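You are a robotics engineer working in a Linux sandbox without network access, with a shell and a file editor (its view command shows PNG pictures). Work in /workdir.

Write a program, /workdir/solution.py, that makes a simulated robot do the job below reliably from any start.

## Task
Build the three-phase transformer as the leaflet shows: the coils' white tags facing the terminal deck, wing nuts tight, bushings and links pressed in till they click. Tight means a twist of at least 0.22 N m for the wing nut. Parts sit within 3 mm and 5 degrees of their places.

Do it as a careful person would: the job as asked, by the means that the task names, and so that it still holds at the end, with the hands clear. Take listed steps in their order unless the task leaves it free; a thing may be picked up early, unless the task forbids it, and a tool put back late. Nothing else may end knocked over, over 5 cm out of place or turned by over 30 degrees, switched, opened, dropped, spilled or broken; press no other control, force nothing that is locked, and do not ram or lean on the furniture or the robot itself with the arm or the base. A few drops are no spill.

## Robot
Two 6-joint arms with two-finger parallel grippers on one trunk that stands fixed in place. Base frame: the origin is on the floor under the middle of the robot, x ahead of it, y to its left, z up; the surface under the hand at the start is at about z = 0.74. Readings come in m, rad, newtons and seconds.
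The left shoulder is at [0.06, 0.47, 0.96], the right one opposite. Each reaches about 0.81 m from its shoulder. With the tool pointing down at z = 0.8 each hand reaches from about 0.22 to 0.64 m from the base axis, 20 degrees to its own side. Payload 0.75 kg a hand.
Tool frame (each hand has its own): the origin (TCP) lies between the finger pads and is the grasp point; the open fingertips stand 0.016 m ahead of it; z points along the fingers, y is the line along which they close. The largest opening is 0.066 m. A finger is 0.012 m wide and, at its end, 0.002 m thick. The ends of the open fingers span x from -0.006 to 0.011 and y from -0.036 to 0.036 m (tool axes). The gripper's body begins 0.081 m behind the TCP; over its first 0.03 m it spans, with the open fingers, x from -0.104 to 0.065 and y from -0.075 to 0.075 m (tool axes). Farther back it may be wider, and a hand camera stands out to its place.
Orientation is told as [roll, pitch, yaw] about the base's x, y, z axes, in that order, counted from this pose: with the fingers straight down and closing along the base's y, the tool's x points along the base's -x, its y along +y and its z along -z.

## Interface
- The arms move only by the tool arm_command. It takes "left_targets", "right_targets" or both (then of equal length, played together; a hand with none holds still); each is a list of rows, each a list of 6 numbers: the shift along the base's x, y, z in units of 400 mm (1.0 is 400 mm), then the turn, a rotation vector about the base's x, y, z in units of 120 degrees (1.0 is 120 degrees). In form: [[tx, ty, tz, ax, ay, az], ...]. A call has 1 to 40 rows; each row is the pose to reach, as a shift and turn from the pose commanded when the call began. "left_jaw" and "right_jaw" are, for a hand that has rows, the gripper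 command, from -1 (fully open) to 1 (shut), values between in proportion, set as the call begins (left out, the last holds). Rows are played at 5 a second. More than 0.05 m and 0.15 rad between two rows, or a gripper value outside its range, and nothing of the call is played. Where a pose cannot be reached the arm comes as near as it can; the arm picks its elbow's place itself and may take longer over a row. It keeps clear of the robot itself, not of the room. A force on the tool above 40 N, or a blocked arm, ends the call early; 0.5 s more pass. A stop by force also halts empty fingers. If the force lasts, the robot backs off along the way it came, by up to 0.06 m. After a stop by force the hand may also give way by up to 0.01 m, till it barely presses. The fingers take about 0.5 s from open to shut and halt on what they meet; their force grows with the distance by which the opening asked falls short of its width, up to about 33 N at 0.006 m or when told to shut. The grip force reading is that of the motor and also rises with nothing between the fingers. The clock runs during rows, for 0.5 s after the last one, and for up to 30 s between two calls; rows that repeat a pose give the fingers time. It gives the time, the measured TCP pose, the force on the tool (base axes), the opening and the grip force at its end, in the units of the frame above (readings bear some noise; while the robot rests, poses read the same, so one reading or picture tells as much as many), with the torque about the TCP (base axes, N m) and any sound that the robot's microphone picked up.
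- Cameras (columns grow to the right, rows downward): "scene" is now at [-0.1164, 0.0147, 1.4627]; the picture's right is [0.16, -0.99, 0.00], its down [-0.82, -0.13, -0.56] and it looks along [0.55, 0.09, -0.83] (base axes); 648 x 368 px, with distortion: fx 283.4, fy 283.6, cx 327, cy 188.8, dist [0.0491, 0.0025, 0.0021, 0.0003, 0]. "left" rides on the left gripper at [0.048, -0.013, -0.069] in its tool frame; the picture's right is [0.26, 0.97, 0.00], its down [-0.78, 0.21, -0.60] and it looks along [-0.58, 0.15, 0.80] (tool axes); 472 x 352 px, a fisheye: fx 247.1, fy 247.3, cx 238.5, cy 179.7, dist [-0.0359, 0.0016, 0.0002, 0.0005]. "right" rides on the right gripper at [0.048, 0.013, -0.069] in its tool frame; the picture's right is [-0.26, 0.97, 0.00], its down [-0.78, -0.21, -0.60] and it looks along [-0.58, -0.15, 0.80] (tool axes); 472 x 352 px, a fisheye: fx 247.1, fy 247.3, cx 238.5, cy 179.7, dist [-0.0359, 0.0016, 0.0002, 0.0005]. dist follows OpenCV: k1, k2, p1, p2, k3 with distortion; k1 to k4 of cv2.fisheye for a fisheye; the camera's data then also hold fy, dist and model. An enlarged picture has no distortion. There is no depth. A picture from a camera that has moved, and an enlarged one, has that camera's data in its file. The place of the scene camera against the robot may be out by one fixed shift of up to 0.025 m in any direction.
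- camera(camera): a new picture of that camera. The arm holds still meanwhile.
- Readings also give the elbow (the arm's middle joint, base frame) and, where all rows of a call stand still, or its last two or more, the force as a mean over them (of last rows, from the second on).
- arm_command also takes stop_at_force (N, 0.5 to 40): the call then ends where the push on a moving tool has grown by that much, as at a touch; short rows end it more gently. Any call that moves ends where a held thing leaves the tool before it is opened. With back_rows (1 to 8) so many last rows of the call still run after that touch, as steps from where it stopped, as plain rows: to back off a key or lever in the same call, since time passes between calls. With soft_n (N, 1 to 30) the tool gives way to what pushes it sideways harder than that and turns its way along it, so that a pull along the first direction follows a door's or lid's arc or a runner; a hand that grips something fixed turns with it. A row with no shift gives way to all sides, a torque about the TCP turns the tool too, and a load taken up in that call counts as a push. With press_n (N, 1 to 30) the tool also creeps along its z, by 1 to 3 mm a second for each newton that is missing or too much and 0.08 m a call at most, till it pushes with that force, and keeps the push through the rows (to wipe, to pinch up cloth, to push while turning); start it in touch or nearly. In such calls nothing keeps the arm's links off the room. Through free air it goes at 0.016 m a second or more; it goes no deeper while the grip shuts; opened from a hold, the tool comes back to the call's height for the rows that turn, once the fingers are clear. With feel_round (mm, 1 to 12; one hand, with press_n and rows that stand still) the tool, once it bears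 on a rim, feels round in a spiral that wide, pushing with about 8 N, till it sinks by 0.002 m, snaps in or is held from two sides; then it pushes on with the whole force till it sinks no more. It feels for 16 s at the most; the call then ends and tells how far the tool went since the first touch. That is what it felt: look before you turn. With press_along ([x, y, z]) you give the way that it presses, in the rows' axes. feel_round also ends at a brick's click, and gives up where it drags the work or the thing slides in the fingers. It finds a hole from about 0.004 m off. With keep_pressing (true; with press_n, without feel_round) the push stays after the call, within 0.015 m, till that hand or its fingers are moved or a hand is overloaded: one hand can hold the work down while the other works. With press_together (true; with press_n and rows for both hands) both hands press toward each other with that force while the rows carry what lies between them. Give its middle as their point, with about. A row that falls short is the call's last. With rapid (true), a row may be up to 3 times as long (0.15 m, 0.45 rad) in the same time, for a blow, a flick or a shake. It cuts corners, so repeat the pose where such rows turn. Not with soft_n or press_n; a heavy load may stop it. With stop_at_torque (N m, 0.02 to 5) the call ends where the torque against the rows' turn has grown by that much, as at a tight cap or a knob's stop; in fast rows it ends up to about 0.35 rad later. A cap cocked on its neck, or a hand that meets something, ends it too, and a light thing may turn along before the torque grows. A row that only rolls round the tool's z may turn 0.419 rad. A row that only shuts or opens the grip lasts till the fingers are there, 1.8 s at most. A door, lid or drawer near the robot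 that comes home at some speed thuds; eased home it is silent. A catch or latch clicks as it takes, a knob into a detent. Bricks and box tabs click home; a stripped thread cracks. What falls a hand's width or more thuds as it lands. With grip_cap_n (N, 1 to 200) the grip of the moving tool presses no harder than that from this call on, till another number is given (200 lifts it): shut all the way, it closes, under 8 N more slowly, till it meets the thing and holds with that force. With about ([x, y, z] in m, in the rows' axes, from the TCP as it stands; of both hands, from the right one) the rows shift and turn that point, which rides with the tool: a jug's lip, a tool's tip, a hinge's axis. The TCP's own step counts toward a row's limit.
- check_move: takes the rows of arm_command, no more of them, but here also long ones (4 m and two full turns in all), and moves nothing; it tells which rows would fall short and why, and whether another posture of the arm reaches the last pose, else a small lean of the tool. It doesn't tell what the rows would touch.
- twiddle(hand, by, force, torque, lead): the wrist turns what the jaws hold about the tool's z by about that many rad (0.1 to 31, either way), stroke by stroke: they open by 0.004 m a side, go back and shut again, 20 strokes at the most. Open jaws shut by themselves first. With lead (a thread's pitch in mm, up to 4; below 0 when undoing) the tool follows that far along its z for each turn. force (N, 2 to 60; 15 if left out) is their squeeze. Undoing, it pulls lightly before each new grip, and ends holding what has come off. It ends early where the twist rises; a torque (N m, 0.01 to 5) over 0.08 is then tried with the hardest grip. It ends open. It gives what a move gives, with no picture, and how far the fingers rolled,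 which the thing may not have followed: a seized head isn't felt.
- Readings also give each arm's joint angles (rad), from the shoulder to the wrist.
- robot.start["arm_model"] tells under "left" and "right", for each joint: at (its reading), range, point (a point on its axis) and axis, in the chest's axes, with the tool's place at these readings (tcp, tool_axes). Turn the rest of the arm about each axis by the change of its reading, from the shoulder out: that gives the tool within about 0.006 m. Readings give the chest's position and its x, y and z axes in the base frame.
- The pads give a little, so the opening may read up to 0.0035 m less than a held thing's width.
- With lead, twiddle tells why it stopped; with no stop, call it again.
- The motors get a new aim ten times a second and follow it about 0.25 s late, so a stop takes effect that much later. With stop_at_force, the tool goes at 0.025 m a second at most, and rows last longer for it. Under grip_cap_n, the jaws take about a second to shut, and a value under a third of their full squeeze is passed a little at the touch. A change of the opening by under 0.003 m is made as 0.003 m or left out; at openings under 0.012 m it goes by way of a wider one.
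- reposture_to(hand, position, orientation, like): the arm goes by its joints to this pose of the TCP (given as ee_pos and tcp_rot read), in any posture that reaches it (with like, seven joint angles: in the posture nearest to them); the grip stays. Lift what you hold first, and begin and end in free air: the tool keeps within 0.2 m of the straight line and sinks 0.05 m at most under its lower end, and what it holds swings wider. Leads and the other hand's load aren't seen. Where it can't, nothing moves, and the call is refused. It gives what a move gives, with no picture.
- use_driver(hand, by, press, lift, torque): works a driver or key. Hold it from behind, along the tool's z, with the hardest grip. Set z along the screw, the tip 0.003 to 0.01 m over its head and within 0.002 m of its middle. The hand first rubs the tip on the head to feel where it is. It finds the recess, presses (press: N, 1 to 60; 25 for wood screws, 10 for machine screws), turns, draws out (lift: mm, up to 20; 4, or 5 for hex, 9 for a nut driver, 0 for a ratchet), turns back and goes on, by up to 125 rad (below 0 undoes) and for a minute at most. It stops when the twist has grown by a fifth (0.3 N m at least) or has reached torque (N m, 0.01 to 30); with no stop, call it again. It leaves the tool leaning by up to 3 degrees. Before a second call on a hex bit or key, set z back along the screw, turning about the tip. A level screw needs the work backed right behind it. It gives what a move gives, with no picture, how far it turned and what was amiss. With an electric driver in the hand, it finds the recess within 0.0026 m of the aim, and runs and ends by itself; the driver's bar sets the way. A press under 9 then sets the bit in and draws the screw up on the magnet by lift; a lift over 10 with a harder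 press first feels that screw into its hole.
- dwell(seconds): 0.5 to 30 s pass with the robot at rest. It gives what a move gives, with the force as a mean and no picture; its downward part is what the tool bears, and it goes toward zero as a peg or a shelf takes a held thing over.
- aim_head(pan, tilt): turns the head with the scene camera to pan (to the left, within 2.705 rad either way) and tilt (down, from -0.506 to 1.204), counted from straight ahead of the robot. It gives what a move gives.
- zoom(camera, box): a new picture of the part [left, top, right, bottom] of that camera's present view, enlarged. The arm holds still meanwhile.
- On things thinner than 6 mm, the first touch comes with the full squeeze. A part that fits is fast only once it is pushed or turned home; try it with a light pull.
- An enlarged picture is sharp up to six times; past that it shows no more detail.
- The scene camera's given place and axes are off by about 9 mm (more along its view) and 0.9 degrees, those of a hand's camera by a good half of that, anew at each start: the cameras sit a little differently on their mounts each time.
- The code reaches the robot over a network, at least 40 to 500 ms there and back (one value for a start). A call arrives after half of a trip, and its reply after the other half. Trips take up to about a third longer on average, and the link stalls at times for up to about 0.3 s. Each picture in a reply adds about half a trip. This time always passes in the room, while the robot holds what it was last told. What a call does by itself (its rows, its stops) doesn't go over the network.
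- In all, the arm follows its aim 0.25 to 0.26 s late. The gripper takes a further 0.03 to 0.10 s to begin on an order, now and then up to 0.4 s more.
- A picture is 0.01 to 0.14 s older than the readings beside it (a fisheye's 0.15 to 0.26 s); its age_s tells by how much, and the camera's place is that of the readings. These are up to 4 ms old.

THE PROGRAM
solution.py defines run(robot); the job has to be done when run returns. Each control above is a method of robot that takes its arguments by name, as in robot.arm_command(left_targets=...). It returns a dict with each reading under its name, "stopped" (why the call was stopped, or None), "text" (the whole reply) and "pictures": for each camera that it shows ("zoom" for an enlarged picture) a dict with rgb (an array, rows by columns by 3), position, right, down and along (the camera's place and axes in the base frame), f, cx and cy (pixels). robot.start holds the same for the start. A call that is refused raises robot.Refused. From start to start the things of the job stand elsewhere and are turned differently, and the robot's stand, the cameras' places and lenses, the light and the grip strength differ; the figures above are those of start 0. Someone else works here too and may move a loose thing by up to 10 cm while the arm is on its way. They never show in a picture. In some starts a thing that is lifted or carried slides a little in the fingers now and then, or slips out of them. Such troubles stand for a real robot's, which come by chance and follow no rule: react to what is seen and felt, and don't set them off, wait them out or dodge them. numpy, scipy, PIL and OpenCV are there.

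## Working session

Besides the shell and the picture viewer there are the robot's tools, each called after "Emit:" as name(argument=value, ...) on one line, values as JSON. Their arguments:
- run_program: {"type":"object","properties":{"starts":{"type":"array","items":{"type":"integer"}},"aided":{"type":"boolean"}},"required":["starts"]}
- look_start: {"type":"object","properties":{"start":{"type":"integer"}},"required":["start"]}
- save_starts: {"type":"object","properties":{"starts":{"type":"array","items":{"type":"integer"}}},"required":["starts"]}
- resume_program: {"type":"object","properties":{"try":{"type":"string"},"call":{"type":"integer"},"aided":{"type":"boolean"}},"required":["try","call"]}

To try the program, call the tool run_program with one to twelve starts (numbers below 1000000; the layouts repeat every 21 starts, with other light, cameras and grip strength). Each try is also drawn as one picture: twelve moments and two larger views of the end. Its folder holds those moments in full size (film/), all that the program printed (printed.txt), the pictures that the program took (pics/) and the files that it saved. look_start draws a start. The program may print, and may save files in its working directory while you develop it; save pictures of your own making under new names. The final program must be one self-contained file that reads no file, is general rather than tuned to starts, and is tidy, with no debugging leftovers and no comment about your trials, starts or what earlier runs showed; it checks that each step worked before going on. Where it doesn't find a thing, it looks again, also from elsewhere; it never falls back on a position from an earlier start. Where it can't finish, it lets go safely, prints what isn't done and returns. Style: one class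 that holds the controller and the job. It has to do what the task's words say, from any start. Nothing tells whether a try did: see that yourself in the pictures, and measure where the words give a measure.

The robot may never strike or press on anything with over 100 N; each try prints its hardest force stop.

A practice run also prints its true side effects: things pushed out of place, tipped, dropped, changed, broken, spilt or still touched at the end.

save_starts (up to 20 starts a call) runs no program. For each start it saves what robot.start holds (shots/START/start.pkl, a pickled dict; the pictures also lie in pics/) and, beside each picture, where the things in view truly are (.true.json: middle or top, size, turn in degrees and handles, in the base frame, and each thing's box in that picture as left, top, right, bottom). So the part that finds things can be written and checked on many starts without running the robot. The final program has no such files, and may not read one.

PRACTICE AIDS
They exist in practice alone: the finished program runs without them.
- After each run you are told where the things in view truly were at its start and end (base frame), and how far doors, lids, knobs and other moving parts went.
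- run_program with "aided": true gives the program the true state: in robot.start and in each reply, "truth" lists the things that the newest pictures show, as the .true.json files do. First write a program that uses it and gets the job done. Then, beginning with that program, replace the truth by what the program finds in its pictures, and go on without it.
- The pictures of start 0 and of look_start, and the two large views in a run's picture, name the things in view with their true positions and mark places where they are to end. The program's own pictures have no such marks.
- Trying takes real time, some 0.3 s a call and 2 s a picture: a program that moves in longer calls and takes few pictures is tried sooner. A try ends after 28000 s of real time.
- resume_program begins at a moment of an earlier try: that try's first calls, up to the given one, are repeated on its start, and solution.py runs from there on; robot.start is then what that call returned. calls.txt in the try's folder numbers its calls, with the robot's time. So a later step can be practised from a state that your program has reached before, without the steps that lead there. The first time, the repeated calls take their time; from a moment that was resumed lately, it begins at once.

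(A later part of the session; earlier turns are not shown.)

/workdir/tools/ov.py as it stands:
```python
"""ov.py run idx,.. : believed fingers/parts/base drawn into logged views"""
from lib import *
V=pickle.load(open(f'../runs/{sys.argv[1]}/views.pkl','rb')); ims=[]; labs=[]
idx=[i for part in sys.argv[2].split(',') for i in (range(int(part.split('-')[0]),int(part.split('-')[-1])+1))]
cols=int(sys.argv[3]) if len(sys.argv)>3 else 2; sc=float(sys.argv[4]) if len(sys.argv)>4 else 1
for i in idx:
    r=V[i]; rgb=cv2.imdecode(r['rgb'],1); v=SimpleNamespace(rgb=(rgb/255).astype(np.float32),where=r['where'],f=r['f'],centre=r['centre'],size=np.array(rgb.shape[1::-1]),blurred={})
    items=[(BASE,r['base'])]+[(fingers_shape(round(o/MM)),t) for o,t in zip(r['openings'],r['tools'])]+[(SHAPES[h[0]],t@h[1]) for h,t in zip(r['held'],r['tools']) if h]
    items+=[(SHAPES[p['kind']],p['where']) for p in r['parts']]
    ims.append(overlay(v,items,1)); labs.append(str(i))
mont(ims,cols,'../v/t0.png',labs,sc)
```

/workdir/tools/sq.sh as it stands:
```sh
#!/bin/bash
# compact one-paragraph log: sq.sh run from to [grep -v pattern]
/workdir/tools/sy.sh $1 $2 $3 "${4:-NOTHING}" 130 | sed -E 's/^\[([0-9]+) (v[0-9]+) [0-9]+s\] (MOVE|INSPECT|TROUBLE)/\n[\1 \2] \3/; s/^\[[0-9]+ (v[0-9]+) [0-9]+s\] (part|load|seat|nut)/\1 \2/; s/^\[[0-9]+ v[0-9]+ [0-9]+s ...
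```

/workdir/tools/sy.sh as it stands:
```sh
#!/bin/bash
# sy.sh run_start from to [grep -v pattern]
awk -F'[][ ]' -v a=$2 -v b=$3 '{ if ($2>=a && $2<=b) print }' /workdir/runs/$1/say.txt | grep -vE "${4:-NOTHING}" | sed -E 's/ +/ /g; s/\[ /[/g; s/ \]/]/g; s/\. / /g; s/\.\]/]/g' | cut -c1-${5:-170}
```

```bash
cd /workdir && awk '/^\[(66[3-9]|6[7-9][0-9]|70[0-9]) /' runs/039_start116/say.txt | cut -c1-330 | head -70; cat tools/dev.py | head -120
```

```text
[663 v225 1777s]    part yoke 0.83/180 [-0.8 -0.7 -1.8] [-0.1  0.1  0.4]
[663 v225 1777s] MOVE yoke left seat d0 L0 4.4 [299.   1. 751.] h-90t55 h-89t55 [572.  29. 852.] w24 a0 M11.1/12.2
[668 v226 1796s]    part yoke 0.41/252 [ 6.3 -0.  -0.1] [-0.1  0.1 -0.2]
[669 v226 1798s]      glide True err [-0.3  1.8 -1.4] [5. 6. 5.] F [-1.  2.  1.] w 39.9
[670 v227 1798s]    part yoke 0.44/209 [-4.2  2.1  3.2] [-1.  -0.2 -0. ]
[671 v227 1800s]      glide True err [-1.1 -0.2 -0.4] [ 2. -1. -4.] F [-1.  2.  2.] w 39.9
[672 v227 1802s]      shut w 23.7 g 32.2 T [-0.08  0.11 -0.06]
[673 v227 1804s]      glide True err [-0.6 -3.1  4.3] [-17.   0.  -7.] F [  2.  -4. -10.] w 23.7
[675 v229 1804s]    load True 0.65 6 [1.4 0.  1.9] [0.3 0.  0.3]
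[678 v231 1809s]    load True 0.64 6 [-1.2  0.7  2.3] [-0.7  0.7 -0.8]
[679 v231 1811s]      glide True err [-1.  -0.7  0.3] [-2. -5. -9.] F [-9.  4. -6.] w 23.7
[681 v233 1811s]    load True 0.6 6 [-0.1  0.2 -0. ] [-0.7  0.4  0.3]
[682 v234 1811s]    seat 0.67/109 [-1.7  0.9 -0.7] [ 0.  -0.  -0.3]
[683 v234 1814s]      glide True err [ 0.2 -0.7 -0.2] [1. 0. 6.] F [-9.  4. -5.] w 23.7
[684 v234 1815s]      glide True err [-0.2 -0.6  4.7] [-10.   4.   0.] F [ 1. -0. -0.] w 23.7
[684 v234 1815s]     press from 28.2
[685 v234 1817s]        push 3 [-0.5  0.3 26.7] [-5. 10.  1.] F [-2.  1. -1.] w 23.7
[686 v234 1818s]        push 6 [-0.6  0.4 25.4] [-7.  4. -3.] F [-2. -0. -0.] w 23.7
[688 v234 1820s]     press True to 24.6
[689 v234 1821s]      glide True err [-0.  -0.1 21.6] [-35.   5.  -4.] F [-16.  13.  14.] w 23.7
[689 v234 1821s]     press from 22.6
[690 v234 1823s]        push 3 [ 0.   0.  22.9] [-13.   9.   1.] F [-2.  1.  3.] w 23.7
[691 v234 1824s]        push 6 [-0.1  0.1 23.1] [-9.  9.  1.] F [-2.  1.  1.] w 23.7
[693 v234 1826s]     press False to 23.1
[694 v234 1827s]      glide True err [ -0.6  -0.  -19.1] [ 30.  14. -17.] F [-12.   5. -16.] w 23.7
[695 v234 1829s]      glide True err [ -1.2   0.  -18.3] [ 29.   4. -10.] F [-13.   5. -25.] w 23.7
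[696 v234 1830s]      glide True err [ -0.1  -0.2 -17.3] [22. 19. -8.] F [-13.   8. -30.] w 23.7
[696 v234 1830s] TROUBLE yoke: the hand did not rise
[696 v234 1830s]   put away, strength 12.2
[697 v234 1835s]    robot: arm_command ['stopped in row 4 (left hand): the held thing left the tool; the commanded pose is now the measured one'] stopped in row 4 (left hand): the held thing left the tool; the commanded pose is now the measured one
[699 v234 1839s]      glide True err [ -2.7  -0.3 -25.7] [ 34.  30. -14.] F [ 5. -2. -0.] w 16.0
[701 v235 1845s] INSPECT yoke False 0.37 [0. 0. 0.] [0. 0. 0.] []
[709 v243 1845s] SURVEY missing ['yoke']


# ================================================================ DEV ONLY
import pickle, time, os
np.set_printoptions(suppress=True, linewidth=200, precision=2)


_refine = refine


def refine(views, body, *a, **k):
    r = _refine(views, body, *a, **k)
    for v in views:
        if hasattr(v, 'fits') and len(v.fits) < 80:
            v.fits.append(([n for n, b in SHAPES.items() if b is body] + ['base' if body is BASE else 'x'])[0:1] + [r.where, r.score, r.support])
    return r


class Dev(TransformerBuilder):
    def __init__(s, robot):
        s.out = open('say.txt', 'w'); s.n = 0; s.log = []; s.views = []; s.last = robot.start; s.t0 = time.time()
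        if 'left_ee_pos' in robot.start: super().__init__(robot)
        else: s.robot, s.troubles, s.last = robot, (RuntimeError, robot.Refused), dict(time=0)

    def call(s, name, **k):
        r = super().call(name, **k); s.n += 1
        if 'left_ee_pos' in r: s.last = r
        if 'truth' in r: s.truth = r['truth']
        extra = [l for l in r['text'].split('\n') if not l.startswith(('left', 'right', 'time', 'chest', 'head', 'stops so far')) and name not in ('zoom', 'camera')]
        if extra or r.get('stopped'): s.say('   robot:', name, extra, r.get('stopped') or '')
        s.log.append(dict(n=s.n, name=name, args=k, motors=[a.motors for a in s.arms], reply={a: b for a, b in r.items() if a not in ('pictures', 'text', 'truth')}))
        return r

    def say(s, *a): print(f"[{s.n} v{len(s.views) - 1} {s.last['time']:.0f}s]", *a, flush=True, file=s.out)

    def glide(s, arm, goal, *a, **k):
        ok = super().glide(arm, goal, *a, **k); m = offset(s.tool(arm), goal, goal[:3, 3]) * 1000
        s.say('     glide', ok, 'err', m[:3].round(1), m[3:].round(), 'F', arm.force.round(), 'w', round(arm.opening * 1000, 1)); return ok

    def travel(s, *a, **k):
        ok = super().travel(*a, **k)
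        if not ok: s.say('  travel failed')
        return ok

    def sight_part(s, arm, part, *a):
        r = super().sight_part(arm, part, *a); m = offset(r.where, part.where, middle_of(part))
        s.say('   part', part.kind, f'{r.score:.2f}/{r.count}', (m[:3] * 1000).round(1), np.degrees(m[3:]).round(1)); return r

    def sight_load(s, arm, *a):
        g = arm.grip; ok = super().sight_load(arm, *a); m = offset(arm.grip, g, apply(g, SHAPES[arm.held.kind].middle))
        s.say('   load', ok, round(max(f[2] for f in s.views[-1]['fits']), 2), len(s.views[-1]['fits']), (m[:3] * 1000).round(1), np.degrees(m[3:]).round(1)); return ok

    def sight_seat(s, arm, place):
        b = super().sight_seat(arm, place); f = s.views[-1]['fits'][-1]; m = offset(f[1], s.base, apply(s.base @ place.where, (0, 0, place.mouth)))
        s.say('   seat', f'{f[2]:.2f}/{f[3]:.0f}', (m[:3] * 1000).round(1), np.degrees(m[3:]).round(1)); return b

    def press(s, arm, goal, forces, *a, **k):
        s.say('    press from', round(s.height(arm, goal) * 1000, 1)); s.ref = goal
        w = super().press(arm, goal, forces, *a, **k); s.say('    press', w, 'to', round(s.height(arm, goal) * 1000, 1)); return w

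    def follow(s, arm, path, press=0.0, **k):
        r = super().follow(arm, path, press=press, **k)
        if getattr(s, 'raking', None):
            goal = chain(arm.hand, path[-1])[0]; tip = apply(goal @ arm.grip, RAKE_TIP); m = offset(s.tool(arm), goal, tip) * 1000
            s.say('       rake', (apply(inverse(s.base), tip) * 1000).round(), 'err', m[:3].round(1), m[3:].round(), 'F', arm.force.round(), 'w', round(arm.opening * 1000, 1))
            if len(path) in (2, 3) and s.n % 2: s.peek(tip, 0.08); s.hand_view(arm, tip + 0.05 * CUBE)
        if press > 0.9 and k.get('rest') or len(path) == 3 and k.get('rest') == 0 and k.get('touching') and hasattr(s, 'ref') and s.n % 4 == 0:
            m = offset(s.tool(arm), s.ref, s.ref[:3, 3]) * 1000; s.say('       push', press, m[:3].round(1), m[3:].round(), 'F', arm.force.round(), 'w', round(arm.opening * 1000, 1))
        return r

    def rake(s, m):
        s.checkpoint(); s.say('  RAKE', m.part.kind, f'{m.cost:.1f}', (middle_of(m.part) * 1000).round(), desc(m.take), desc(m.take @ m.hold), (m.stroke * 1000).round()); s.raking = m
        try: super().rake(m)
        finally: s.raking = None

    def lower(s, arm):
        s.say('TROUBLE lower'); super().lower(arm)

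    def put_away(s, arm):
        s.say('  put away, strength', round(arm.strength, 1)); super().put_away(arm)

    def carry_out(s, m, place=None):
        s.checkpoint()
        if m.stroke is not None:
            s.say('MOVE', m.part.kind, m.arm.hand, 'slide', m.way, f'{m.cost:.1f}', (middle_of(m.part) * 1000).round(), desc(m.take), (m.stroke * 1000).round(), f'w{m.width*1000:.0f}'); s.ref = m.take
            return super().carry_out(m, place)
        s.say('MOVE', m.part.kind, m.arm.hand, 'rough' if m.grip is None else f'seat d{m.release.gap*1000:.0f} L{m.release.lean}' if m.release else 'relay', f'{m.cost:.1f}', (middle_of(m.part) * 1000).round(), desc(m.take), desc(m.put), (m.end[:3, 3] * 1000).round(), f'w{m.width*1000:.0f} a{m.aside*1000:.0f} M{strain(solve_arm(m.arm.hand, m.take), WEIGHTS.get(m.part.kind, 0)):.1f}/{m.arm.strength:.1f}')
        return super().carry_out(m, place)

    def set_jaws(s, arm, opening):
        super().set_jaws(arm, opening)
        if opening == 0: s.say('     shut w', round(arm.opening * 1000, 1), 'g', s.last[arm.hand + '_gripper_force'], 'T', arm.torque)

    def best_stroke(s, *a):
        s.checkpoint('nut on'); r = super().best_stroke(*a); s.say('   sweep', r[0].hand, round(np.degrees(r[1][0] - r[1][-1])), [desc(r[2][i]) for i in (0, len(r[2]) // 2, -1)]); return r

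    def sight_nut(s, arm, nut, pivot):
        ok = super().sight_nut(arm, nut, pivot); s.say('    nut', ok, round(max(f[2] for f in s.views[-1]['fits']), 2), 'yaw', round(np.degrees(np.arctan2(nut.where[1, 0], nut.where[0, 0]))) % 180, 'z', round((nut.where[2, 3] - 0.873) * 1000, 1), s.true_of('nut', middle_of(nut))); return ok

    def stroke(s, arm, tools, pivot, low):
        n = s.n; s.twists = []; r = super().stroke(arm, tools, pivot, low)
        s.say('    stroke', len(tools) * 6 - 6, 'tight', r, 'twists', np.array(list(dict.fromkeys(np.round(s.twists, 2)))), 'calls', s.n - n, 'dz', round(s.height(arm, tools[0]) * 1000, 1)); return r

    def twist(s, *a):
        t = super().twist(*a); s.twists.append(t); return t

    def true_of(s, kind, near):
        T = [t for t in getattr(s, 'truth', []) if dict(green='green outer', yellow='yellow outer', red='red outer').get(kind, kind) in t['name'] and np.linalg.norm(np.array(t['centre']) - near) < 0.03]
        return [('TRUE', [round(c * 1000) for c in t['centre']], t['yaw'], t.get('tilt')) for t in T]

    def inspect(s, place, part=None):
        ok = super().inspect(place, part); home = s.base @ place.where; p = [p for p in s.parts if p.perch is place]
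        m = offset(p[-1].where, home, middle_of(p[-1])) if p else np.zeros(6)
        s.say('INSPECT', place.kind, ok, round(max(f[2] for f in s.views[-1]['fits']), 2), (m[:3] * 1000).round(1), np.degrees(m[3:]).round(1), s.true_of(place.kind, apply(home, SHAPES[place.kind].middle))); return ok

    def look_round(s, arm, part):
        s.say('TROUBLE look round', part.kind); super().look_round(arm, part)

    def survey(s):
        super().survey(); s.say('SURVEY missing', [k for k in KIT if s.missing(k)])
```

```bash
cd /workdir/tools && python ov.py 039_start116 225,226,227,228,229,230,231,232,233,234,235 4 0.6 2>&1 | tail -3
```

```text
(no output)
```

View /workdir/v/t0.png

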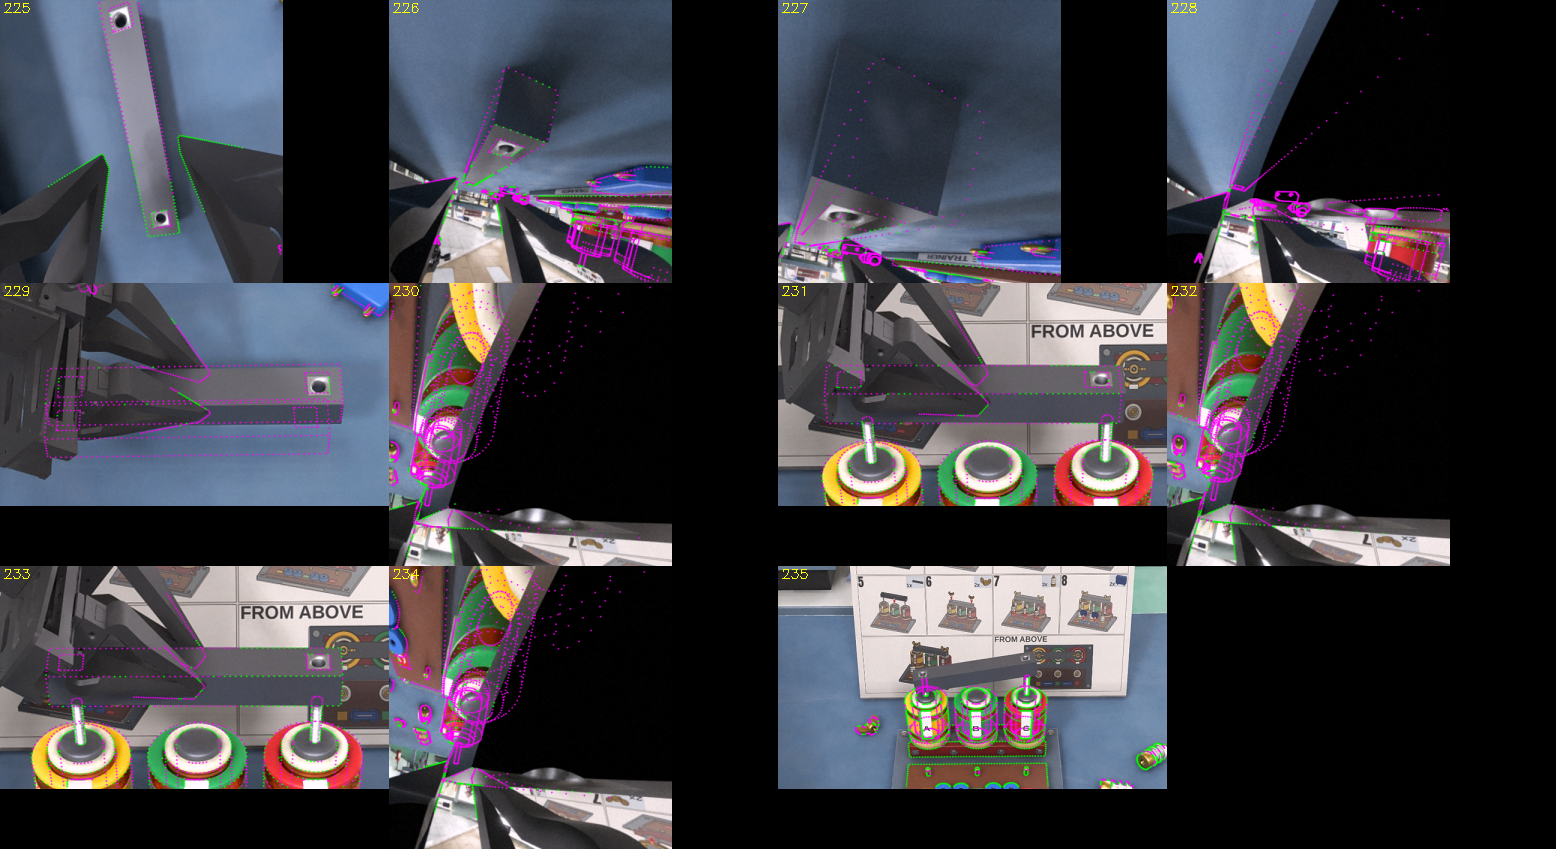

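```bash
cd /workdir && for f in runs/03[1-9]_start*/say.txt; do awk -v f=$(basename $(dirname $f)) '/MOVE yoke .* seat/{if(m)print f, m, "| fits",fits,"| n",n,"|",res; m=$6" "$8" "$9" "$10" "$(NF-8)" "$(NF-7)" "$(NF-6)" "$(NF-5)" "$(NF-4)" "$NF; n=0;res="";fits="";on=1} on&&/ part yoke/{fits=fits" "$6} on&&/ seat [0-9]/{n++} on&&/INSPECT yoke|TROUBLE/{res=$4" "$5" "$6" "$7" "$8;on=0} END{if(m)print f, m,"| fits",fits,"| n",n,"|",res}' $f; done | cut -c1-170
```

```text
031_start27 right d22 L10 13.2 752.] h-70t56 h83t56 [579. 21. M10.8/12.2 | fits  0.69/198 0.69/198 | n 1 | INSPECT yoke True 0.76 [-0.2
031_start7 right d0 L0 4.2 751.] h71t55 h89t55 [570. -85. M11.4/12.2 | fits  0.63/198 0.50/198 | n 1 | INSPECT yoke True 0.78 [-0.1
031_start9 right d22 L10 12.9 751.] h119t55 h83t56 [576. 22. M10.5/12.2 | fits  0.74/198 0.71/198 | n 0 | TROUBLE yoke: the part slipped
031_start9 right d22 L10 14.2 752.] h116t55 h83t56 [576. 22. M10.4/12.2 | fits  0.65/198 0.58/198 | n 1 | INSPECT yoke True 0.74 [
032_start10 right d0 L0 4.1 751.] h70t55 h90t55 [573. -78. M11.2/12.2 | fits  0.60/198 0.40/180 | n 1 | INSPECT yoke True 0.77 [
032_start11 left d0 L0 4.4 751.] h-86t55 h-90t55 [570. 27. M11.1/12.2 | fits  0.65/198 0.47/198 | n 1 | INSPECT yoke True 0.78 [-0.2
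032_start12 right d22 L10 13.3 752.] h-24t45 h80t46 [566. 20. M10.1/12.2 | fits  0.72/198 0.63/198 | n 0 | TROUBLE yoke: the part does
032_start12 right d19 L5 10.6 751.] h90t55 h87t55 [565. 20. M10.9/12.2 | fits  0.68/198 0.56/198 | n 1 | INSPECT yoke True 0.81 [-0.
032_start13 right d25 L20 17.3 751.] h88t35F h64t40F [570. 22. M11.6/12.2 | fits  0.83/176 0.83/155 | n 1 | INSPECT yoke True 0.77 [-0.1
032_start21 right d0 L0 3.8 751.] h83t45 h90t45 [567. -85. M11.2/12.2 | fits  0.71/198 0.63/198 | n 1 | INSPECT yoke True 0.8 [-0.2
032_start25 right d24 L15 16.3 751.] h-96t55 h80t56 [620. -32. M10.9/12.2 | fits  0.70/216 0.67/198 | n 1 | INSPECT yoke True 0.77 [-0.
033_start14 right d0 L0 7.1 751.] h20t55 h90t55 [574. -79. M11.5/12.2 | fits  0.48/198 0.40/198 | n 2 | INSPECT yoke True 0.79 [0.2
033_start16 right d0 L0 3.8 751.] h79t55 h89t55 [568. -39. M10.9/12.2 | fits  0.65/198 0.47/210 | n 1 | INSPECT yoke True 0.79 [
033_start17 right d0 L0 3.8 751.] h111t45 h90t45 [574. -82. M11.0/12.2 | fits  0.79/198 0.65/198 | n 4 | INSPECT yoke True 0.79 [
033_start18 right d0 L0 4.9 751.] h-88t35F h90t35F [574. -80. M11.7/12.2 | fits  0.85/176 0.86/146 | n 1 | INSPECT yoke True 0.75 [-0.1
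033_start19 right d24 L15 14.9 751.] h-17t25F h60t29F [575. -34. M11.1/12.2 | fits  0.88/170 0.88/154 | n 4 | INSPECT yoke True 0.8 [-0.
033_start20 right d0 L0 4.7 751.] h-28t45 h90t45 [570. -78. M10.1/12.2 | fits  0.71/198 0.61/198 | n 1 | INSPECT yoke True 0.79 [-0.1
036_start32 left d0 L0 4.4 751.] h-89t55 h-90t55 [571. 28. M11.1/12.2 | fits  0.59/198 0.47/198 | n 1 | INSPECT yoke True 0.81 [-0.2
036_start35 right d0 L0 7.1 751.] h20t55 h90t55 [574. -78. M11.5/12.2 | fits  0.51/198 0.47/198 | n 1 | INSPECT yoke True 0.76 [
036_start36 right d0 L0 4.5 751.] h100t45 h91t45 [573. -76. M11.7/12.2 | fits  0.69/198 0.62/198 | n 1 | INSPECT yoke True 0.75 [0.1
036_start39 right d0 L0 4.4 751.] h92t45 h90t45 [573. -81. M11.6/12.2 | fits  0.73/198 0.68/198 | n 2 | INSPECT yoke True 0.75 [-0.1
036_start40 right d24 L15 14.9 751.] h-17t25F h60t29F [575. -35. M11.1/12.2 | fits  0.89/150 0.89/140 | n 2 | INSPECT yoke True 0.77 [-0.1
036_start42 right d0 L0 3.9 751.] h83t45 h90t45 [567. -84. M11.2/12.2 | fits  0.65/198 0.61/198 | n 1 | INSPECT yoke True 0.79 [
038_start103 right d0 L0 4.9 751.] h-18t55 h90t55 [575. -34. M10.9/12.2 | fits  0.50/198 0.37/218 | n 1 | INSPECT yoke True 0.78 [-0.3
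038_start60 right d0 L0 4.4 751.] h-79t35F h90t35F [574. -81. M11.3/12.2 | fits  0.80/185 0.74/169 | n 0 | TROUBLE yoke: the part slipped
038_start60 right d0 L0 4.6 751.] h-80t35 h90t35 [574. -81. M11.3/12.2 | fits  0.76/198 0.65/217 | n 1 | INSPECT yoke True 0.75 [-0.1
039_start105 right d0 L0 3.9 751.] h83t45 h89t45 [567. -85. M11.2/12.2 | fits  0.68/198 0.59/198 | n 2 | INSPECT yoke True 0.78 [-0.2
039_start106 right d0 L0 4.1 h51t55 h89t55 [ 571. -187. M11.5/12.2 | fits  0.54/198 0.55/198 | n 1 | INSPECT yoke True 0.74 [-0.
039_start107 left d0 L0 4.2 751.] h-84t45 h-90t45 [576. 119. M10.6/12.2 | fits  0.65/198 0.47/198 | n 1 | INSPECT yoke True 0.69 [-0.3
039_start108 right d0 L0 4.4 h120t55 h90t55 [ 621. -127. M10.4/12.2 | fits  0.66/198 0.42/202 | n 1 | INSPECT yoke True 0.76 [-0.1
039_start110 right d0 L0 4.1 751.] h-92t55 h91t55 [567. -26. M8.3/12.2 | fits  0.71/210 0.62/214 | n 0 | TROUBLE yoke: the part slipped
039_start110 right d0 L0 4.7 751.] h-92t45 h91t45 [567. -26. M8.0/12.2 | fits  0.73/198 0.69/211 | n 2 | INSPECT yoke True 0.78 [0.1
039_start112 right d0 L0 4.3 751.] h69t55 h89t55 [570. -85. M11.5/12.2 | fits  0.59/198 0.39/231 | n 1 | INSPECT yoke True 0.77 [0.1
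039_start113 right d19 L5 10.9 751.] h89t55 h87t55 [567. 20. M11.2/12.2 | fits  0.58/198 0.68/198 | n 1 | INSPECT yoke True 0.77 [-0.2
039_start114 right d24 L15 15.1 751.] h0t45 h76t47 [575. 23. M9.0/12.2 | fits  0.73/198 0.58/198 | n 1 | INSPECT yoke True 0.76 [-0.1
039_start115 right d0 L0 3.9 751.] h69t45 h90t45 [574. -78. M11.2/12.2 | fits  0.71/198 0.64/198 | n 1 | INSPECT yoke True 0.8 [-0.2
039_start116 left d0 L0 4.4 751.] h-90t55 h-89t55 [572. 29. M11.1/12.2 | fits  0.41/252 0.44/209 | n 1 | TROUBLE yoke: the hand did
```

```bash
cd /workdir && cat src/vision.py; cat tools/lv.py tools/off.py | head -80
```

```text
# ---------------------------------------------------------------- matching shapes to pictures

TABLE_COLOUR = np.array([0.72, 0.88, 1.10])
# For each paint: its tint, how far that scatters, and the share of it that gloss may leave.
TINTS = {"grey": (-0.01, -0.09, 0.1, 0.3), "steel": (0.0, -0.04, 0.12, 0.3), "white": (0.02, 0.02, 0.1, 0.0),
         "brown": (0.37, 0.3, 0.12, 0.55), "maroon": (0.63, 0.31, 0.15, 0.55), "blue": (-0.26, -0.57, 0.09, 0.8),
         "brass": (0.21, 0.5, 0.12, 0.55), "tan": (0.15, 0.33, 0.09, 0.6), "copper": (0.48, 0.5, 0.12, 0.55),
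         "yellow": (0.2, 0.66, 0.12, 0.55), "green": (-0.64, 0.06, 0.14, 0.55), "red": (0.71, 0.31, 0.13, 0.55),
         "dark": (0.04, 0.02, 0.14, 0.55), "table": (-0.13, -0.25, 0.05, 0.75)}
TINT_TABLE = np.array([TINTS[p] for p in PAINTS], np.float32)
PALE = np.isin(PAINTS, ("white", "tan", "brass"))


def tint(rgb):
    top = rgb.max(-1) + 0.04
    return np.stack([(rgb[..., 0] - rgb[..., 1]) / top, ((rgb[..., 0] + rgb[..., 1]) / 2 - rgb[..., 2]) / top], -1)


def likeness(tints, paint):
    """How well tints fit a paint, from 0 to 1."""
    wanted, spread = TINT_TABLE[paint, :2], TINT_TABLE[paint, 2]
    share = np.clip((tints * wanted).sum(-1) / ((wanted ** 2).sum(-1) + 1e-6), TINT_TABLE[paint, 3], 1.25)
    return np.exp(-0.5 * ((tints - share[..., None] * wanted) ** 2).sum(-1) / spread ** 2)


def resemblance(rgb, paint):
    """How well colours fit a paint, from 0 to 1, given that glare bleaches a pale one."""
    return np.maximum(likeness(tint(rgb), paint), 0.7 * PALE[paint] * (rgb[..., :2].min(-1) > 0.85))


def camera_pose(picture):
    left, _, right = np.linalg.svd(np.array([picture["right"], picture["down"], picture["along"]]).T)
    return pose(picture["position"], left @ right)


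def frame_box(lens, where, points):
    """The box round these points in the whole picture of a camera with this lens and pose."""
    local = apply(inverse(where), points)
    local[:, 2] = np.maximum(local[:, 2], 0.2 * np.linalg.norm(local, axis=1))
    matrix = np.array([[lens["f"], 0, lens["cx"]], [0, lens["fy"], lens["cy"]], [0, 0, 1]])
    mapping = cv2.fisheye.projectPoints if lens["model"] == "fisheye" else cv2.projectPoints
    pixels = mapping(local[None], np.zeros(3), np.zeros(3), matrix, np.array(lens["dist"], float))[0].reshape(-1, 2)
    size = np.array(lens["rgb"].shape[1::-1])
    return np.r_[np.clip(pixels.min(0), 0, size - 40), np.clip(pixels.max(0), 40, size)]


def gains_for(pixels, colour):
    gains = colour / np.median(pixels / pixels.mean(1, keepdims=True), 0)
    return gains / gains.mean()


def table_gains(rgb):
    """Colour gains that give the table its usual colour, judged where it is well lit but not overexposed."""
    pixels = rgb.reshape(-1, 3) + 1.0
    red, green, blue = pixels.T
    table = pixels[(blue > red * 1.1) & (blue < red * 2.1) & (green > red * 1.02) & (green < blue) & (blue < 250)]
    if len(table) < 500:
        return np.ones(3)
    return gains_for(table[table[:, 2] > 0.6 * np.percentile(table[:, 2], 90)], TABLE_COLOUR)


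def finger_gains(rgb):
    """Colour gains that take the cast off the fingers, which are the darkest thing in the picture."""
    pixels = rgb.reshape(-1, 3) + 1.0
    return gains_for(pixels[pixels.sum(1) <= np.percentile(pixels.sum(1), 25)], np.ones(3))


def make_view(picture, where, gains):
    rgb = (picture["rgb"] / 255.0 * gains).astype(np.float32)
    return SimpleNamespace(rgb=rgb, where=where, f=picture["f"], centre=np.array([picture["cx"], picture["cy"]]) - 0.5,
                           size=np.array(rgb.shape[1::-1]), blurred={})


def smoothed(view, sigma):
    if sigma not in view.blurred:
        view.blurred[sigma] = cv2.GaussianBlur(view.rgb, (0, 0), sigma)
    return view.blurred[sigma]


def project(view, points):
    local = apply(inverse(view.where), points)
    depth = np.maximum(local[..., 2:], 1e-3)
    return local[..., :2] / depth * view.f + view.centre, depth[..., 0]


def sample(image, pixels):
    return cv2.remap(image, np.ascontiguousarray(pixels, np.float32), None, cv2.INTER_LINEAR,
                     borderMode=cv2.BORDER_REPLICATE)


def outline(view, body, where, others=(), most=500):
    """The body's edge points that this view shows, with their normals in the picture, pointing off the paint."""
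    rows, eye = body.edges, apply(inverse(where), view.where[:3, 3])
    sight = unit(eye - rows[:, :3])
    first, second = (sight * rows[:, 6:9]).sum(1), (sight * rows[:, 9:12]).sum(1)
    crease = (rows[:, 17] > 0) & (np.minimum(first, second) > 0.08)
    index = np.nonzero(((first > 0) != (second > 0)) | crease)[0]
    points = apply(where, rows[index, :3])
    pixels, depth = project(view, points)
    inside = (depth > 0.015) & (pixels > 3).all(1) & (pixels < view.size - 4).all(1)
    index, points = index[inside], points[inside]
    for blocker, place, grow in [(body, where, -0.0002)] + list(others):
        free = ~hidden(view.where[:3, 3], points, blocker, place, grow)
        index, points = index[free], points[free]
    if len(index) > most:
        index = index[np.linspace(0, len(index) - 1, most).astype(int)]
    rows, crease, front = rows[index], crease[index], first[index] > 0
    pixels, _ = project(view, apply(where, rows[:, :3]))
    along = unit(project(view, apply(where, rows[:, :3] + 1e-4 * rows[:, 3:6]))[0] - pixels)
    normals = np.column_stack([along[:, 1], -along[:, 0]])
    away = np.where(crease[:, None], -rows[:, 12:15], rows[:, 6:9] + rows[:, 9:12])
    normals *= np.sign(((project(view, apply(where, rows[:, :3] + 1e-4 * away))[0] - pixels) * normals).sum(1))[:, None]
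    return SimpleNamespace(index=index, points=rows[:, :3], pixels=pixels, normals=normals, crease=crease,
                           paint=np.where(front, rows[:, 15], rows[:, 16]).astype(int))


def edge_strength(inner, outer, paint, crease):
    contrast = np.linalg.norm(inner - outer, axis=-1) / (inner.max(-1) + outer.max(-1) + 0.15)
    other = np.where(crease, 1, 1 - 0.6 * likeness(tint(outer), paint))
    return contrast / (contrast + 0.12) * (0.1 + 0.9 * resemblance(inner, paint)) * other


def find_edges(view, seen, reach):
    """For each outline point: how far along its normal the best edge lies, and how clear that is."""
    steps = np.arange(-reach - 3, reach + 4)
    along = np.column_stack([-seen.normals[:, 1], seen.normals[:, 0]])
    line = seen.pixels[:, None] + steps[:, None] * seen.normals[:, None]
    colours = sum(sample(smoothed(view, 0.7), line + k * along[:, None]) for k in (-1.0, 0.0, 1.0)) / 3
    slope = np.linalg.norm(colours[:, 2:] - colours[:, :-2], axis=2)[:, 1:-1]
    before, here, after = slope[:, :-2], slope[:, 1:-1], slope[:, 2:]
    strength = edge_strength(colours[:, 1:-5], colours[:, 5:-1], seen.paint[:, None], seen.crease[:, None])
    strength = strength * ((here >= before) & (here > after))
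    shift = steps[3:-3] + 0.5 * (before - after) / np.minimum(before - 2 * here + after, -1e-6)
    best = np.argmax(strength * np.exp(-0.5 * (steps[3:-3] / (0.6 * reach)) ** 2), axis=1)
    row = np.arange(len(best))
    return np.where(strength[row, best] > 0, shift[row, best], reach), strength[row, best]


def nudged(where, step, pivot):
    """The pose shifted by step[:3] and turned by step[3:] about the pivot."""
    rotation = turn(step[3:])
    return pose(pivot + step[:3] + rotation @ (where[:3, 3] - pivot), rotation @ where[:3, :3])


def offset(where, origin, pivot):
    """The step that nudges origin to where."""
    return np.r_[apply(where @ inverse(origin), pivot) - pivot, turn_of(where[:3, :3] @ origin[:3, :3].T)]


def belief(shift, angle, axes=np.eye(3)):
    """Information matrix of a pose known to so many mm and degrees along and about these axes."""
    weights = np.r_[np.broadcast_to(np.multiply(shift, MM), 3), np.broadcast_to(np.radians(angle), 3)] ** -2.0
    both = np.kron(np.eye(2), axes)
    return both @ np.diag(weights) @ both.T


def refine(views, body, start, expected, prior, others=(), reaches=(8, 6, 4, 3, 3)):
    """Fit the body's pose to the edges in the views; prior tells how firmly the expected pose is held."""
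    where, pivot = start, apply(expected, body.middle)
    result = SimpleNamespace(where=start, score=0.0, count=0, support=0.0, information=prior)
    for reach in reaches:
        slopes, misses, strengths = [], [], []
        for view in views:
            seen = outline(view, body, where, others)
            if len(seen.index) == 0:
                continue
            miss, strength = find_edges(view, seen, reach)
            points = apply(where, seen.points)
            depth = project(view, points)[1]
            across = np.column_stack([seen.normals * view.f, -(seen.normals * (seen.pixels - view.centre)).sum(1)])
            push = across @ view.where[:3, :3].T / depth[:, None]
            slopes.append(np.column_stack([push, np.cross(points - pivot, push)]))
            misses.append(miss)
            strengths.append(strength)
        if sum(map(len, misses)) < 8:
            return result
        slope, miss, strength = np.vstack(slopes), np.concatenate(misses), np.concatenate(strengths)
        strayed, step = offset(where, expected, pivot), np.zeros(6)
        for scale in (0.7 * reach, 0.4 * reach, 0.25 * reach):
            weight = np.minimum(strength / 0.4, 1) ** 2 / (1 + ((miss - slope @ step) / scale) ** 2) ** 2 * 0.5
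            information = slope.T @ (slope * weight[:, None]) + prior
            step = np.linalg.solve(information, slope.T @ (weight * miss) - prior @ strayed)
        where = nudged(where, step, pivot)
        agree = np.minimum(strength / 0.4, 1) * np.exp(-0.5 * ((miss - slope @ step) / 1.2) ** 2)
        result = SimpleNamespace(where=where, score=agree.mean(), count=len(agree), support=agree.sum(),
                                 information=information)
    return result


def slide(view, body, where, radius, others=(), cells=7):
    """Shift the body across the line of sight, by up to radius, to where its outline fits best."""
    seen = outline(view, body, where, others, most=150)
    if len(seen.index) < 8:
        return where, 0.0
    depth = np.median(project(view, apply(where, seen.points))[1])
    cell = max(1.0, round(radius * view.f / depth / cells))
    grid = np.array(list(product(np.arange(-cells, cells + 1) * cell, repeat=2)))
    image = smoothed(view, min(0.5 * cell + 0.3, 3.3))
    spots, side = seen.pixels[:, None] + grid, (0.6 * cell + 1) * seen.normals[:, None]
    strength = edge_strength(sample(image, spots - side), sample(image, spots + side), seen.paint[:, None],
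                             seen.crease[:, None]).mean(0)
    best = np.argmax(strength * (1 - 0.05 * (grid ** 2).sum(1) / (cells * cell) ** 2))
    return pose(view.where[:3, :2] @ grid[best] * depth / view.f) @ where, strength[best]
"""logged views: for r,v in views_of(run_glob, kind)"""
from off import *
import glob
def view_of(r):
    rgb=cv2.imdecode(r['rgb'],1); return SimpleNamespace(rgb=(rgb/255).astype(np.float32),where=r['where'],f=r['f'],centre=r['centre'],size=np.array(rgb.shape[1::-1]),blurred={})
def others_of(r,kind,near):
    P=r['parts']; me=min((p for p in P if p['kind']==kind),key=lambda p:np.linalg.norm(p['where'][:3,3]-near[:3,3]),default=None)
    return me,[(BASE,r['base'],0.001)]+[(SHAPES[p['kind']],p['where'],0.001) for p in P if p is not me]+[(fingers_shape(round(o/MM)),t,0.001) for o,t in zip(r['openings'],r['tools'])]
def views_of(pat,kinds):
    for d in sorted(glob.glob(f'/workdir/runs/{pat}/views.pkl')):
        for i,r in enumerate(pickle.load(open(d,'rb'))):
            if r['fits'] and r['fits'][0][0] in kinds and len({f[0] for f in r['fits']})==1: yield d.split('/')[-2],i,r
"""offline planner harness: s=offline(k) gives a builder with the surveyed layout k"""
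import os,sys,subprocess,pickle,time
src=''
for f in 'head kin shapes vision models consts grips finding control survey planning handling raking mounting job'.split():
    if os.path.exists(f'/workdir/src/{f}.py'): src+=open(f'/workdir/src/{f}.py').read()+'\n\n'
open('/tmp/offsrc.py','w').write(src); exec(compile(src,'/tmp/offsrc.py','exec'))
from sm import mont
np.set_printoptions(suppress=True,linewidth=170,precision=3)
def offline(k):
    st=pickle.load(open(f'/workdir/shots/{k}/start.pkl','rb')); s=TransformerBuilder(SimpleNamespace(start=st,Refused=KeyError))
    s.base,P,s.top=pickle.load(open(f'/workdir/v/lay{k}.pkl','rb')); s.fixtures=[PLATFORM,(LEAFLET,s.base)]
    s.parts=[SimpleNamespace(kind=p.kind,where=resting(p.kind,KIT[p.kind].ups[0],middle_of(p),np.arctan2(p.where[1,0],p.where[0,0])),seat=None,perch=None) for p in P]
    return s
def desc(T): return f'h{np.degrees(np.arctan2(T[1,2],T[0,2])):.0f}t{np.degrees(np.arccos(-T[2,2])):.0f}'+('F' if T[2,0]>0 else '')
def at(run,call):
    """state of a run at a call (from the last checkpoint, log and views)"""
    import glob; d=f'/workdir/runs/{run}/'; n=max(k for k in (int(f.split('_')[-1][:-4]) for f in glob.glob(d+'ckpt_*')) if k<=call)
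    s=TransformerBuilder.__new__(TransformerBuilder); vars(s).update(pickle.load(open(d+f'ckpt_{n}.pkl','rb'))); s.reserved=[]; s.shunned=[]
    if n<call:
        L=pickle.load(open(d+'log.pkl','rb')); V=[v for v in pickle.load(open(d+'views.pkl','rb')) if v['n']<=call][-1]
        s.take_readings([e['reply'] for e in L[:call] if 'left_ee_pos' in e['reply']][-1])
        for a,h in zip(s.arms,V['held']):
            if h: a.held=min(s.loose(h[0]),key=lambda p:np.linalg.norm(p.where[:3,3]-s.tool(a)[:3,3])); a.grip=h[1]
    return s
```

```bash
cd /workdir && cp -r src src_ctx17 && cat src/kin.py | sed -n 1,142p | grep -n "STIFF\|FRICTION\|^def \|\"\"\"" | head -50; cat exp/e11.py exp/common.py exp/full.py; sed -n 120,200p tools/dev.py | cut -c1-260
```

```text
7:def turn(vector):
11:def turn_of(matrix):
15:def spin(axis, angle):
23:def pose(position=(0, 0, 0), rotation=np.eye(3)):
29:def inverse(m):
33:def apply(m, points):
37:def unit(v):
41:def wrap(angle):
45:def aimed(yaw, tilt):
46:    """Tool axes for fingers that lean by tilt from straight down toward the heading yaw."""
57:STIFFNESS = np.array([43.0, 265.0, 227.0, 78.0, 37.0, 10.4])
62:def chain(hand, q):
63:    """Tool pose, and a point and the direction of each joint's axis."""
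76:def solve_arm(hand, tools):
77:    """Joint angles for one tool pose or many, with the elbow up and the wrist bent forward."""
89:def jacobian(hand, q, point=None):
94:def droop(hand, q, load=0.0):
95:    """How far the weight of the arm and its load bends each soft joint, and the play that friction leaves it."""
99:               for at, bearers, weight in weights) / STIFFNESS
103:def strain(q, load):
104:    """The moment that the shoulder bears in one posture or many."""
110:def shoulder_held(hand, q, angle):
111:    """The posture with the shoulder at this angle instead, and the tool at the same height and slant."""
118:def awkwardness(hand, tools, slack=0.0):
119:    """A cost for each tool pose; infinite out of reach and too near a joint's limit or a singular posture."""
127:def permitted(q):
128:    """The nearest posture that keeps off the joints' limits, the stretched elbow and the straight wrist."""
132:def between(first, last, share):
133:    """The pose that share of the way from first to last."""
138:def joint_steps(hand, first, last, stride=0.028, swing=0.11):
139:    """Joint angles on the straight way between two postures, so close that the tool makes short steps."""
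def experiment(s):
    pick_up(s, [('027_start0', 401, lambda: go_on(s, ['red'])), ('027_start6', 517, lambda: go_on(s, ['yoke'])),
                ('027_start6', 800, lambda: go_on(s, ['yoke'])), ('027_start6', 302, lambda: go_on(s, ['green']))])
def go_on(s, kinds=KIT):
    for place in s.open_seats(kinds): s.fill(place)
    for arm in s.arms: s.park(arm)


def pick_up(s, cases):
    """cases: (run, call, job); the one whose logged picture at that call matches robot.start is restored and run"""
    pic = s.robot.start['pictures']['zoom']; best = []
    for run, call, job in cases:
        if run.split('_')[1] != os.getcwd().split('_')[1]: continue
        v = [v for v in pickle.load(open(f'/workdir/runs/{run}/views.pkl', 'rb')) if v['n'] == call][0]
        best.append((np.abs(np.array(v['centre']) - (pic['cx'], pic['cy'])).sum(), run, call, job))
    _, run, call, job = min(best, key=lambda b: b[0]); s.restore(f'{run}/ckpt_{call}.pkl'); s.say('RESUMED', run, call); job()
def experiment(s):
    s.build()
        super().survey(); s.say('SURVEY missing', [k for k in KIT if s.missing(k)])

    def search(s, kinds):
        n = len(s.views); super().search(kinds)
        if len(s.views) > n: s.say('SEARCH', len(s.views) - n, 'missing', [k for k in KIT if s.missing(k)])

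    def recover(s, place):
        s.tries = getattr(s, 'tries', 0) + 1; super().recover(place)
        if s.tries > 6: raise RuntimeError('dev: enough tries')

    def fill(s, place):
        s.tries = 0
        super().fill(place)

    def peek(s, point, r=0.06): return s.scene_view(np.asarray(point) + r * CUBE)

    def keep(s, view, camera):
        s.views.append(dict(n=s.n, camera=camera, rgb=cv2.imencode('.png', (np.clip(view.rgb, 0, 1) * 255).astype(np.uint8))[1], where=view.where, f=view.f, centre=view.centre,
                            base=s.base, tools=[s.tool(a) for a in s.arms], openings=[a.opening for a in s.arms], held=[(a.held.kind, a.grip) if a.held else None for a in s.arms],
                            parts=[dict(kind=p.kind, where=p.where) for p in s.parts]))
        view.fits = s.views[-1]['fits'] = []
        return view

    def scene_view(s, *a, **k): return s.keep(super().scene_view(*a, **k), 'scene')

    def hand_view(s, arm, *a, **k): return s.keep(super().hand_view(arm, *a, **k), arm.hand)

    def checkpoint(s, label=''):
        state = {k: v for k, v in vars(s).items() if k not in ('robot', 'troubles', 'log', 'views', 'last', 'out', 'n', 'truth')}
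        pickle.dump(state, open(f'ckpt_{s.n}.pkl', 'wb')); label and s.say('checkpoint', label)

    def restore(s, path):
        vars(s).update(pickle.load(open('/workdir/runs/' + path, 'rb'))); s.reserved = []; s.shunned = []; s.t0 = time.time()
        if 'left_ee_pos' in s.robot.start: s.take_readings(s.robot.start)

    def finish(s):
        pickle.dump(s.log, open('log.pkl', 'wb')); pickle.dump(s.views, open('views.pkl', 'wb')); s.say('real', round(time.time() - s.t0))


def run(robot):
    global print
    import builtins
    job = Dev(robot); plain = builtins.print

    def print(*a, **k):
        if 'file' not in k: job.say('TROUBLE', *a)
        plain(*a, **k)
    try:
        experiment(job)
    except Exception:
        import traceback; job.say('CRASH', traceback.format_exc()[-700:]); raise
    finally:
        job.finish()


def desc(T): return f'h{np.degrees(np.arctan2(T[1,2],T[0,2])):.0f}t{np.degrees(np.arccos(-T[2,2])):.0f}'+('F' if T[2,0]>0 else '')
```

```bash
cd /workdir/tools && ./sq.sh 039_start109 425 500 | cut -c1-700 | head -30; cat s9.py
```

```text
g [2.4 -1.1 -2.1] [1 -2 -4] F [-2 -4 2] w34.7; g [1.8 -1 0.1] [-0 0 -3] F [-3 -5 1] w34.7; g [2.1 -0.1 2] [8 -0 -5] F [3 6 -3] w52.7; v135 part nut 0.78/112 [1.9 1.8 -2.4] [-10 -4.4 -0.3]; 
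[429 v135] MOVE yoke right slide press 4.1 [668 -248 751] h6t26 [-80 0 0] w39; v136 part yoke 0.73/244 [0.2 0.3 1.3] [-0.4 -0 -0.1]; g [-4 -0.9 -3.2] [-4 7 4] F [-6 -2 1] w38.7; v137 part yoke 0.70/225 [0.2 -0.2 -0.1] [0.1 -0 0]; g [-1.2 2.7 1.4] [-5 4 4] F [-6 -3 2] w38.7; g [0.4 3.6 0.9] [-2 -4 5] F [0 1 2] w38.7; push 15.04 [-16.9 -1.2 -0.9] [-6 17 -12] F [11 2 18] w38.7; push 15.04 [-51.5 -5.8 -1] [-7 20 -47] F [6 -1 24] w38.1; g [1.5 1.8 -1.3] [-1 1 7] F [0 -0 -2] w38.7; g [0.2 1.1 0.3] [1 -7 0] F [5 3 -2] w38.7; v138 part yoke 0.54/244 [25.2 -7.5 0.7] [-2.5 4.2 6.6]; 
[451 v138] MOVE bushing right rough 0.1 [525 -258 753] h-171t13 h-156t13 [357 -87 753] w24 a0 M9.7/12.2; v139 part bushing 0.61/254 [1.5 -1.9 1.8] [0.3 0.3 -0.2]; g [1.3 0.9 -0.1] [3 -8 1] F [2 -0 1] w38.7; v140 part bushing 0.58/243 [-0 0.1 -0.4] [-0.1 -0.1 0]; g [0 -0.3 0.8] [4 -2 -1] F [1 1 0] w38.7; shut w 24.5 g 32.6 T [0.04 -0.08 -0.01]; g [0 0.5 1.8] [3 -4 2] F [6 2 -2] w24.5; v141 load True 0.66 4 [-1.4 0.2 -1] [0 0 0.1]; v142 load True 0.65 4 [-0 -0 0] [-0 0 -0.1]; g [-0.7 -0.7 0.5] [2 3 8] F [0 0 0] w24.5; g [1.2 0 1.3] [2 -7 0] F [-3 -2 6] w24.5; g [0.9 -1.4 -1.3] [1 -0 -6] F [0 0 -3] w42.5; v143 part bushing 0.61/245 [0.2 -3 0.4] [0.1 0.2 0.1]; 
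[467 v143] MOVE yoke right slide tow 3.3 [614 -254 754] h105t15 [-80 0 0] w24; v144 part yoke 0.70/197 [-2.3 11.2 -1.7] [-18 71.3 -0.4]; 
[470 v144] TROUBLE yoke: no part is within reach; g [-1.4 1.1 -2] [0 -2 7] F [0 0 -4] w55.5; SURVEY missing []; 
[481 v152] TROUBLE yoke: no part is within reach; SURVEY missing []; 
[489 v160] TROUBLE yoke: no part is within reach; SURVEY missing []; 
[497 v168] TROUBLE yoke: no part is within reach; 
from off import *
for a in sys.argv[1:]:
    run,n=a.split(':'); s=at(run,int(n)); s.level_parts()
    for p in s.loose():
        if s.behind_base(p) and p.kind!='bushing':
            t=time.process_time(); print(a,p.kind,(apply(inverse(s.base),middle_of(p))*1000).round(),p.where[:3,2].round(2),end=' ')
            m=s.plan_shift(p)
            print('%.0fs'%(time.process_time()-t),m and (m.part.kind,m.arm.hand,getattr(m,'way','lift'),round(m.cost,1),desc(m.take),(apply(inverse(s.base),m.take[:3,3])*1000).round(),round(m.width*1000),None if m.stroke is None else (m.stroke*1000).round()),flush=True)
```

```bash
cd /workdir/tools && python ov.py 039_start109 136,138,143,144,146,149 3 0.9 2>&1 | tail -3
```

```text
(no output)
```

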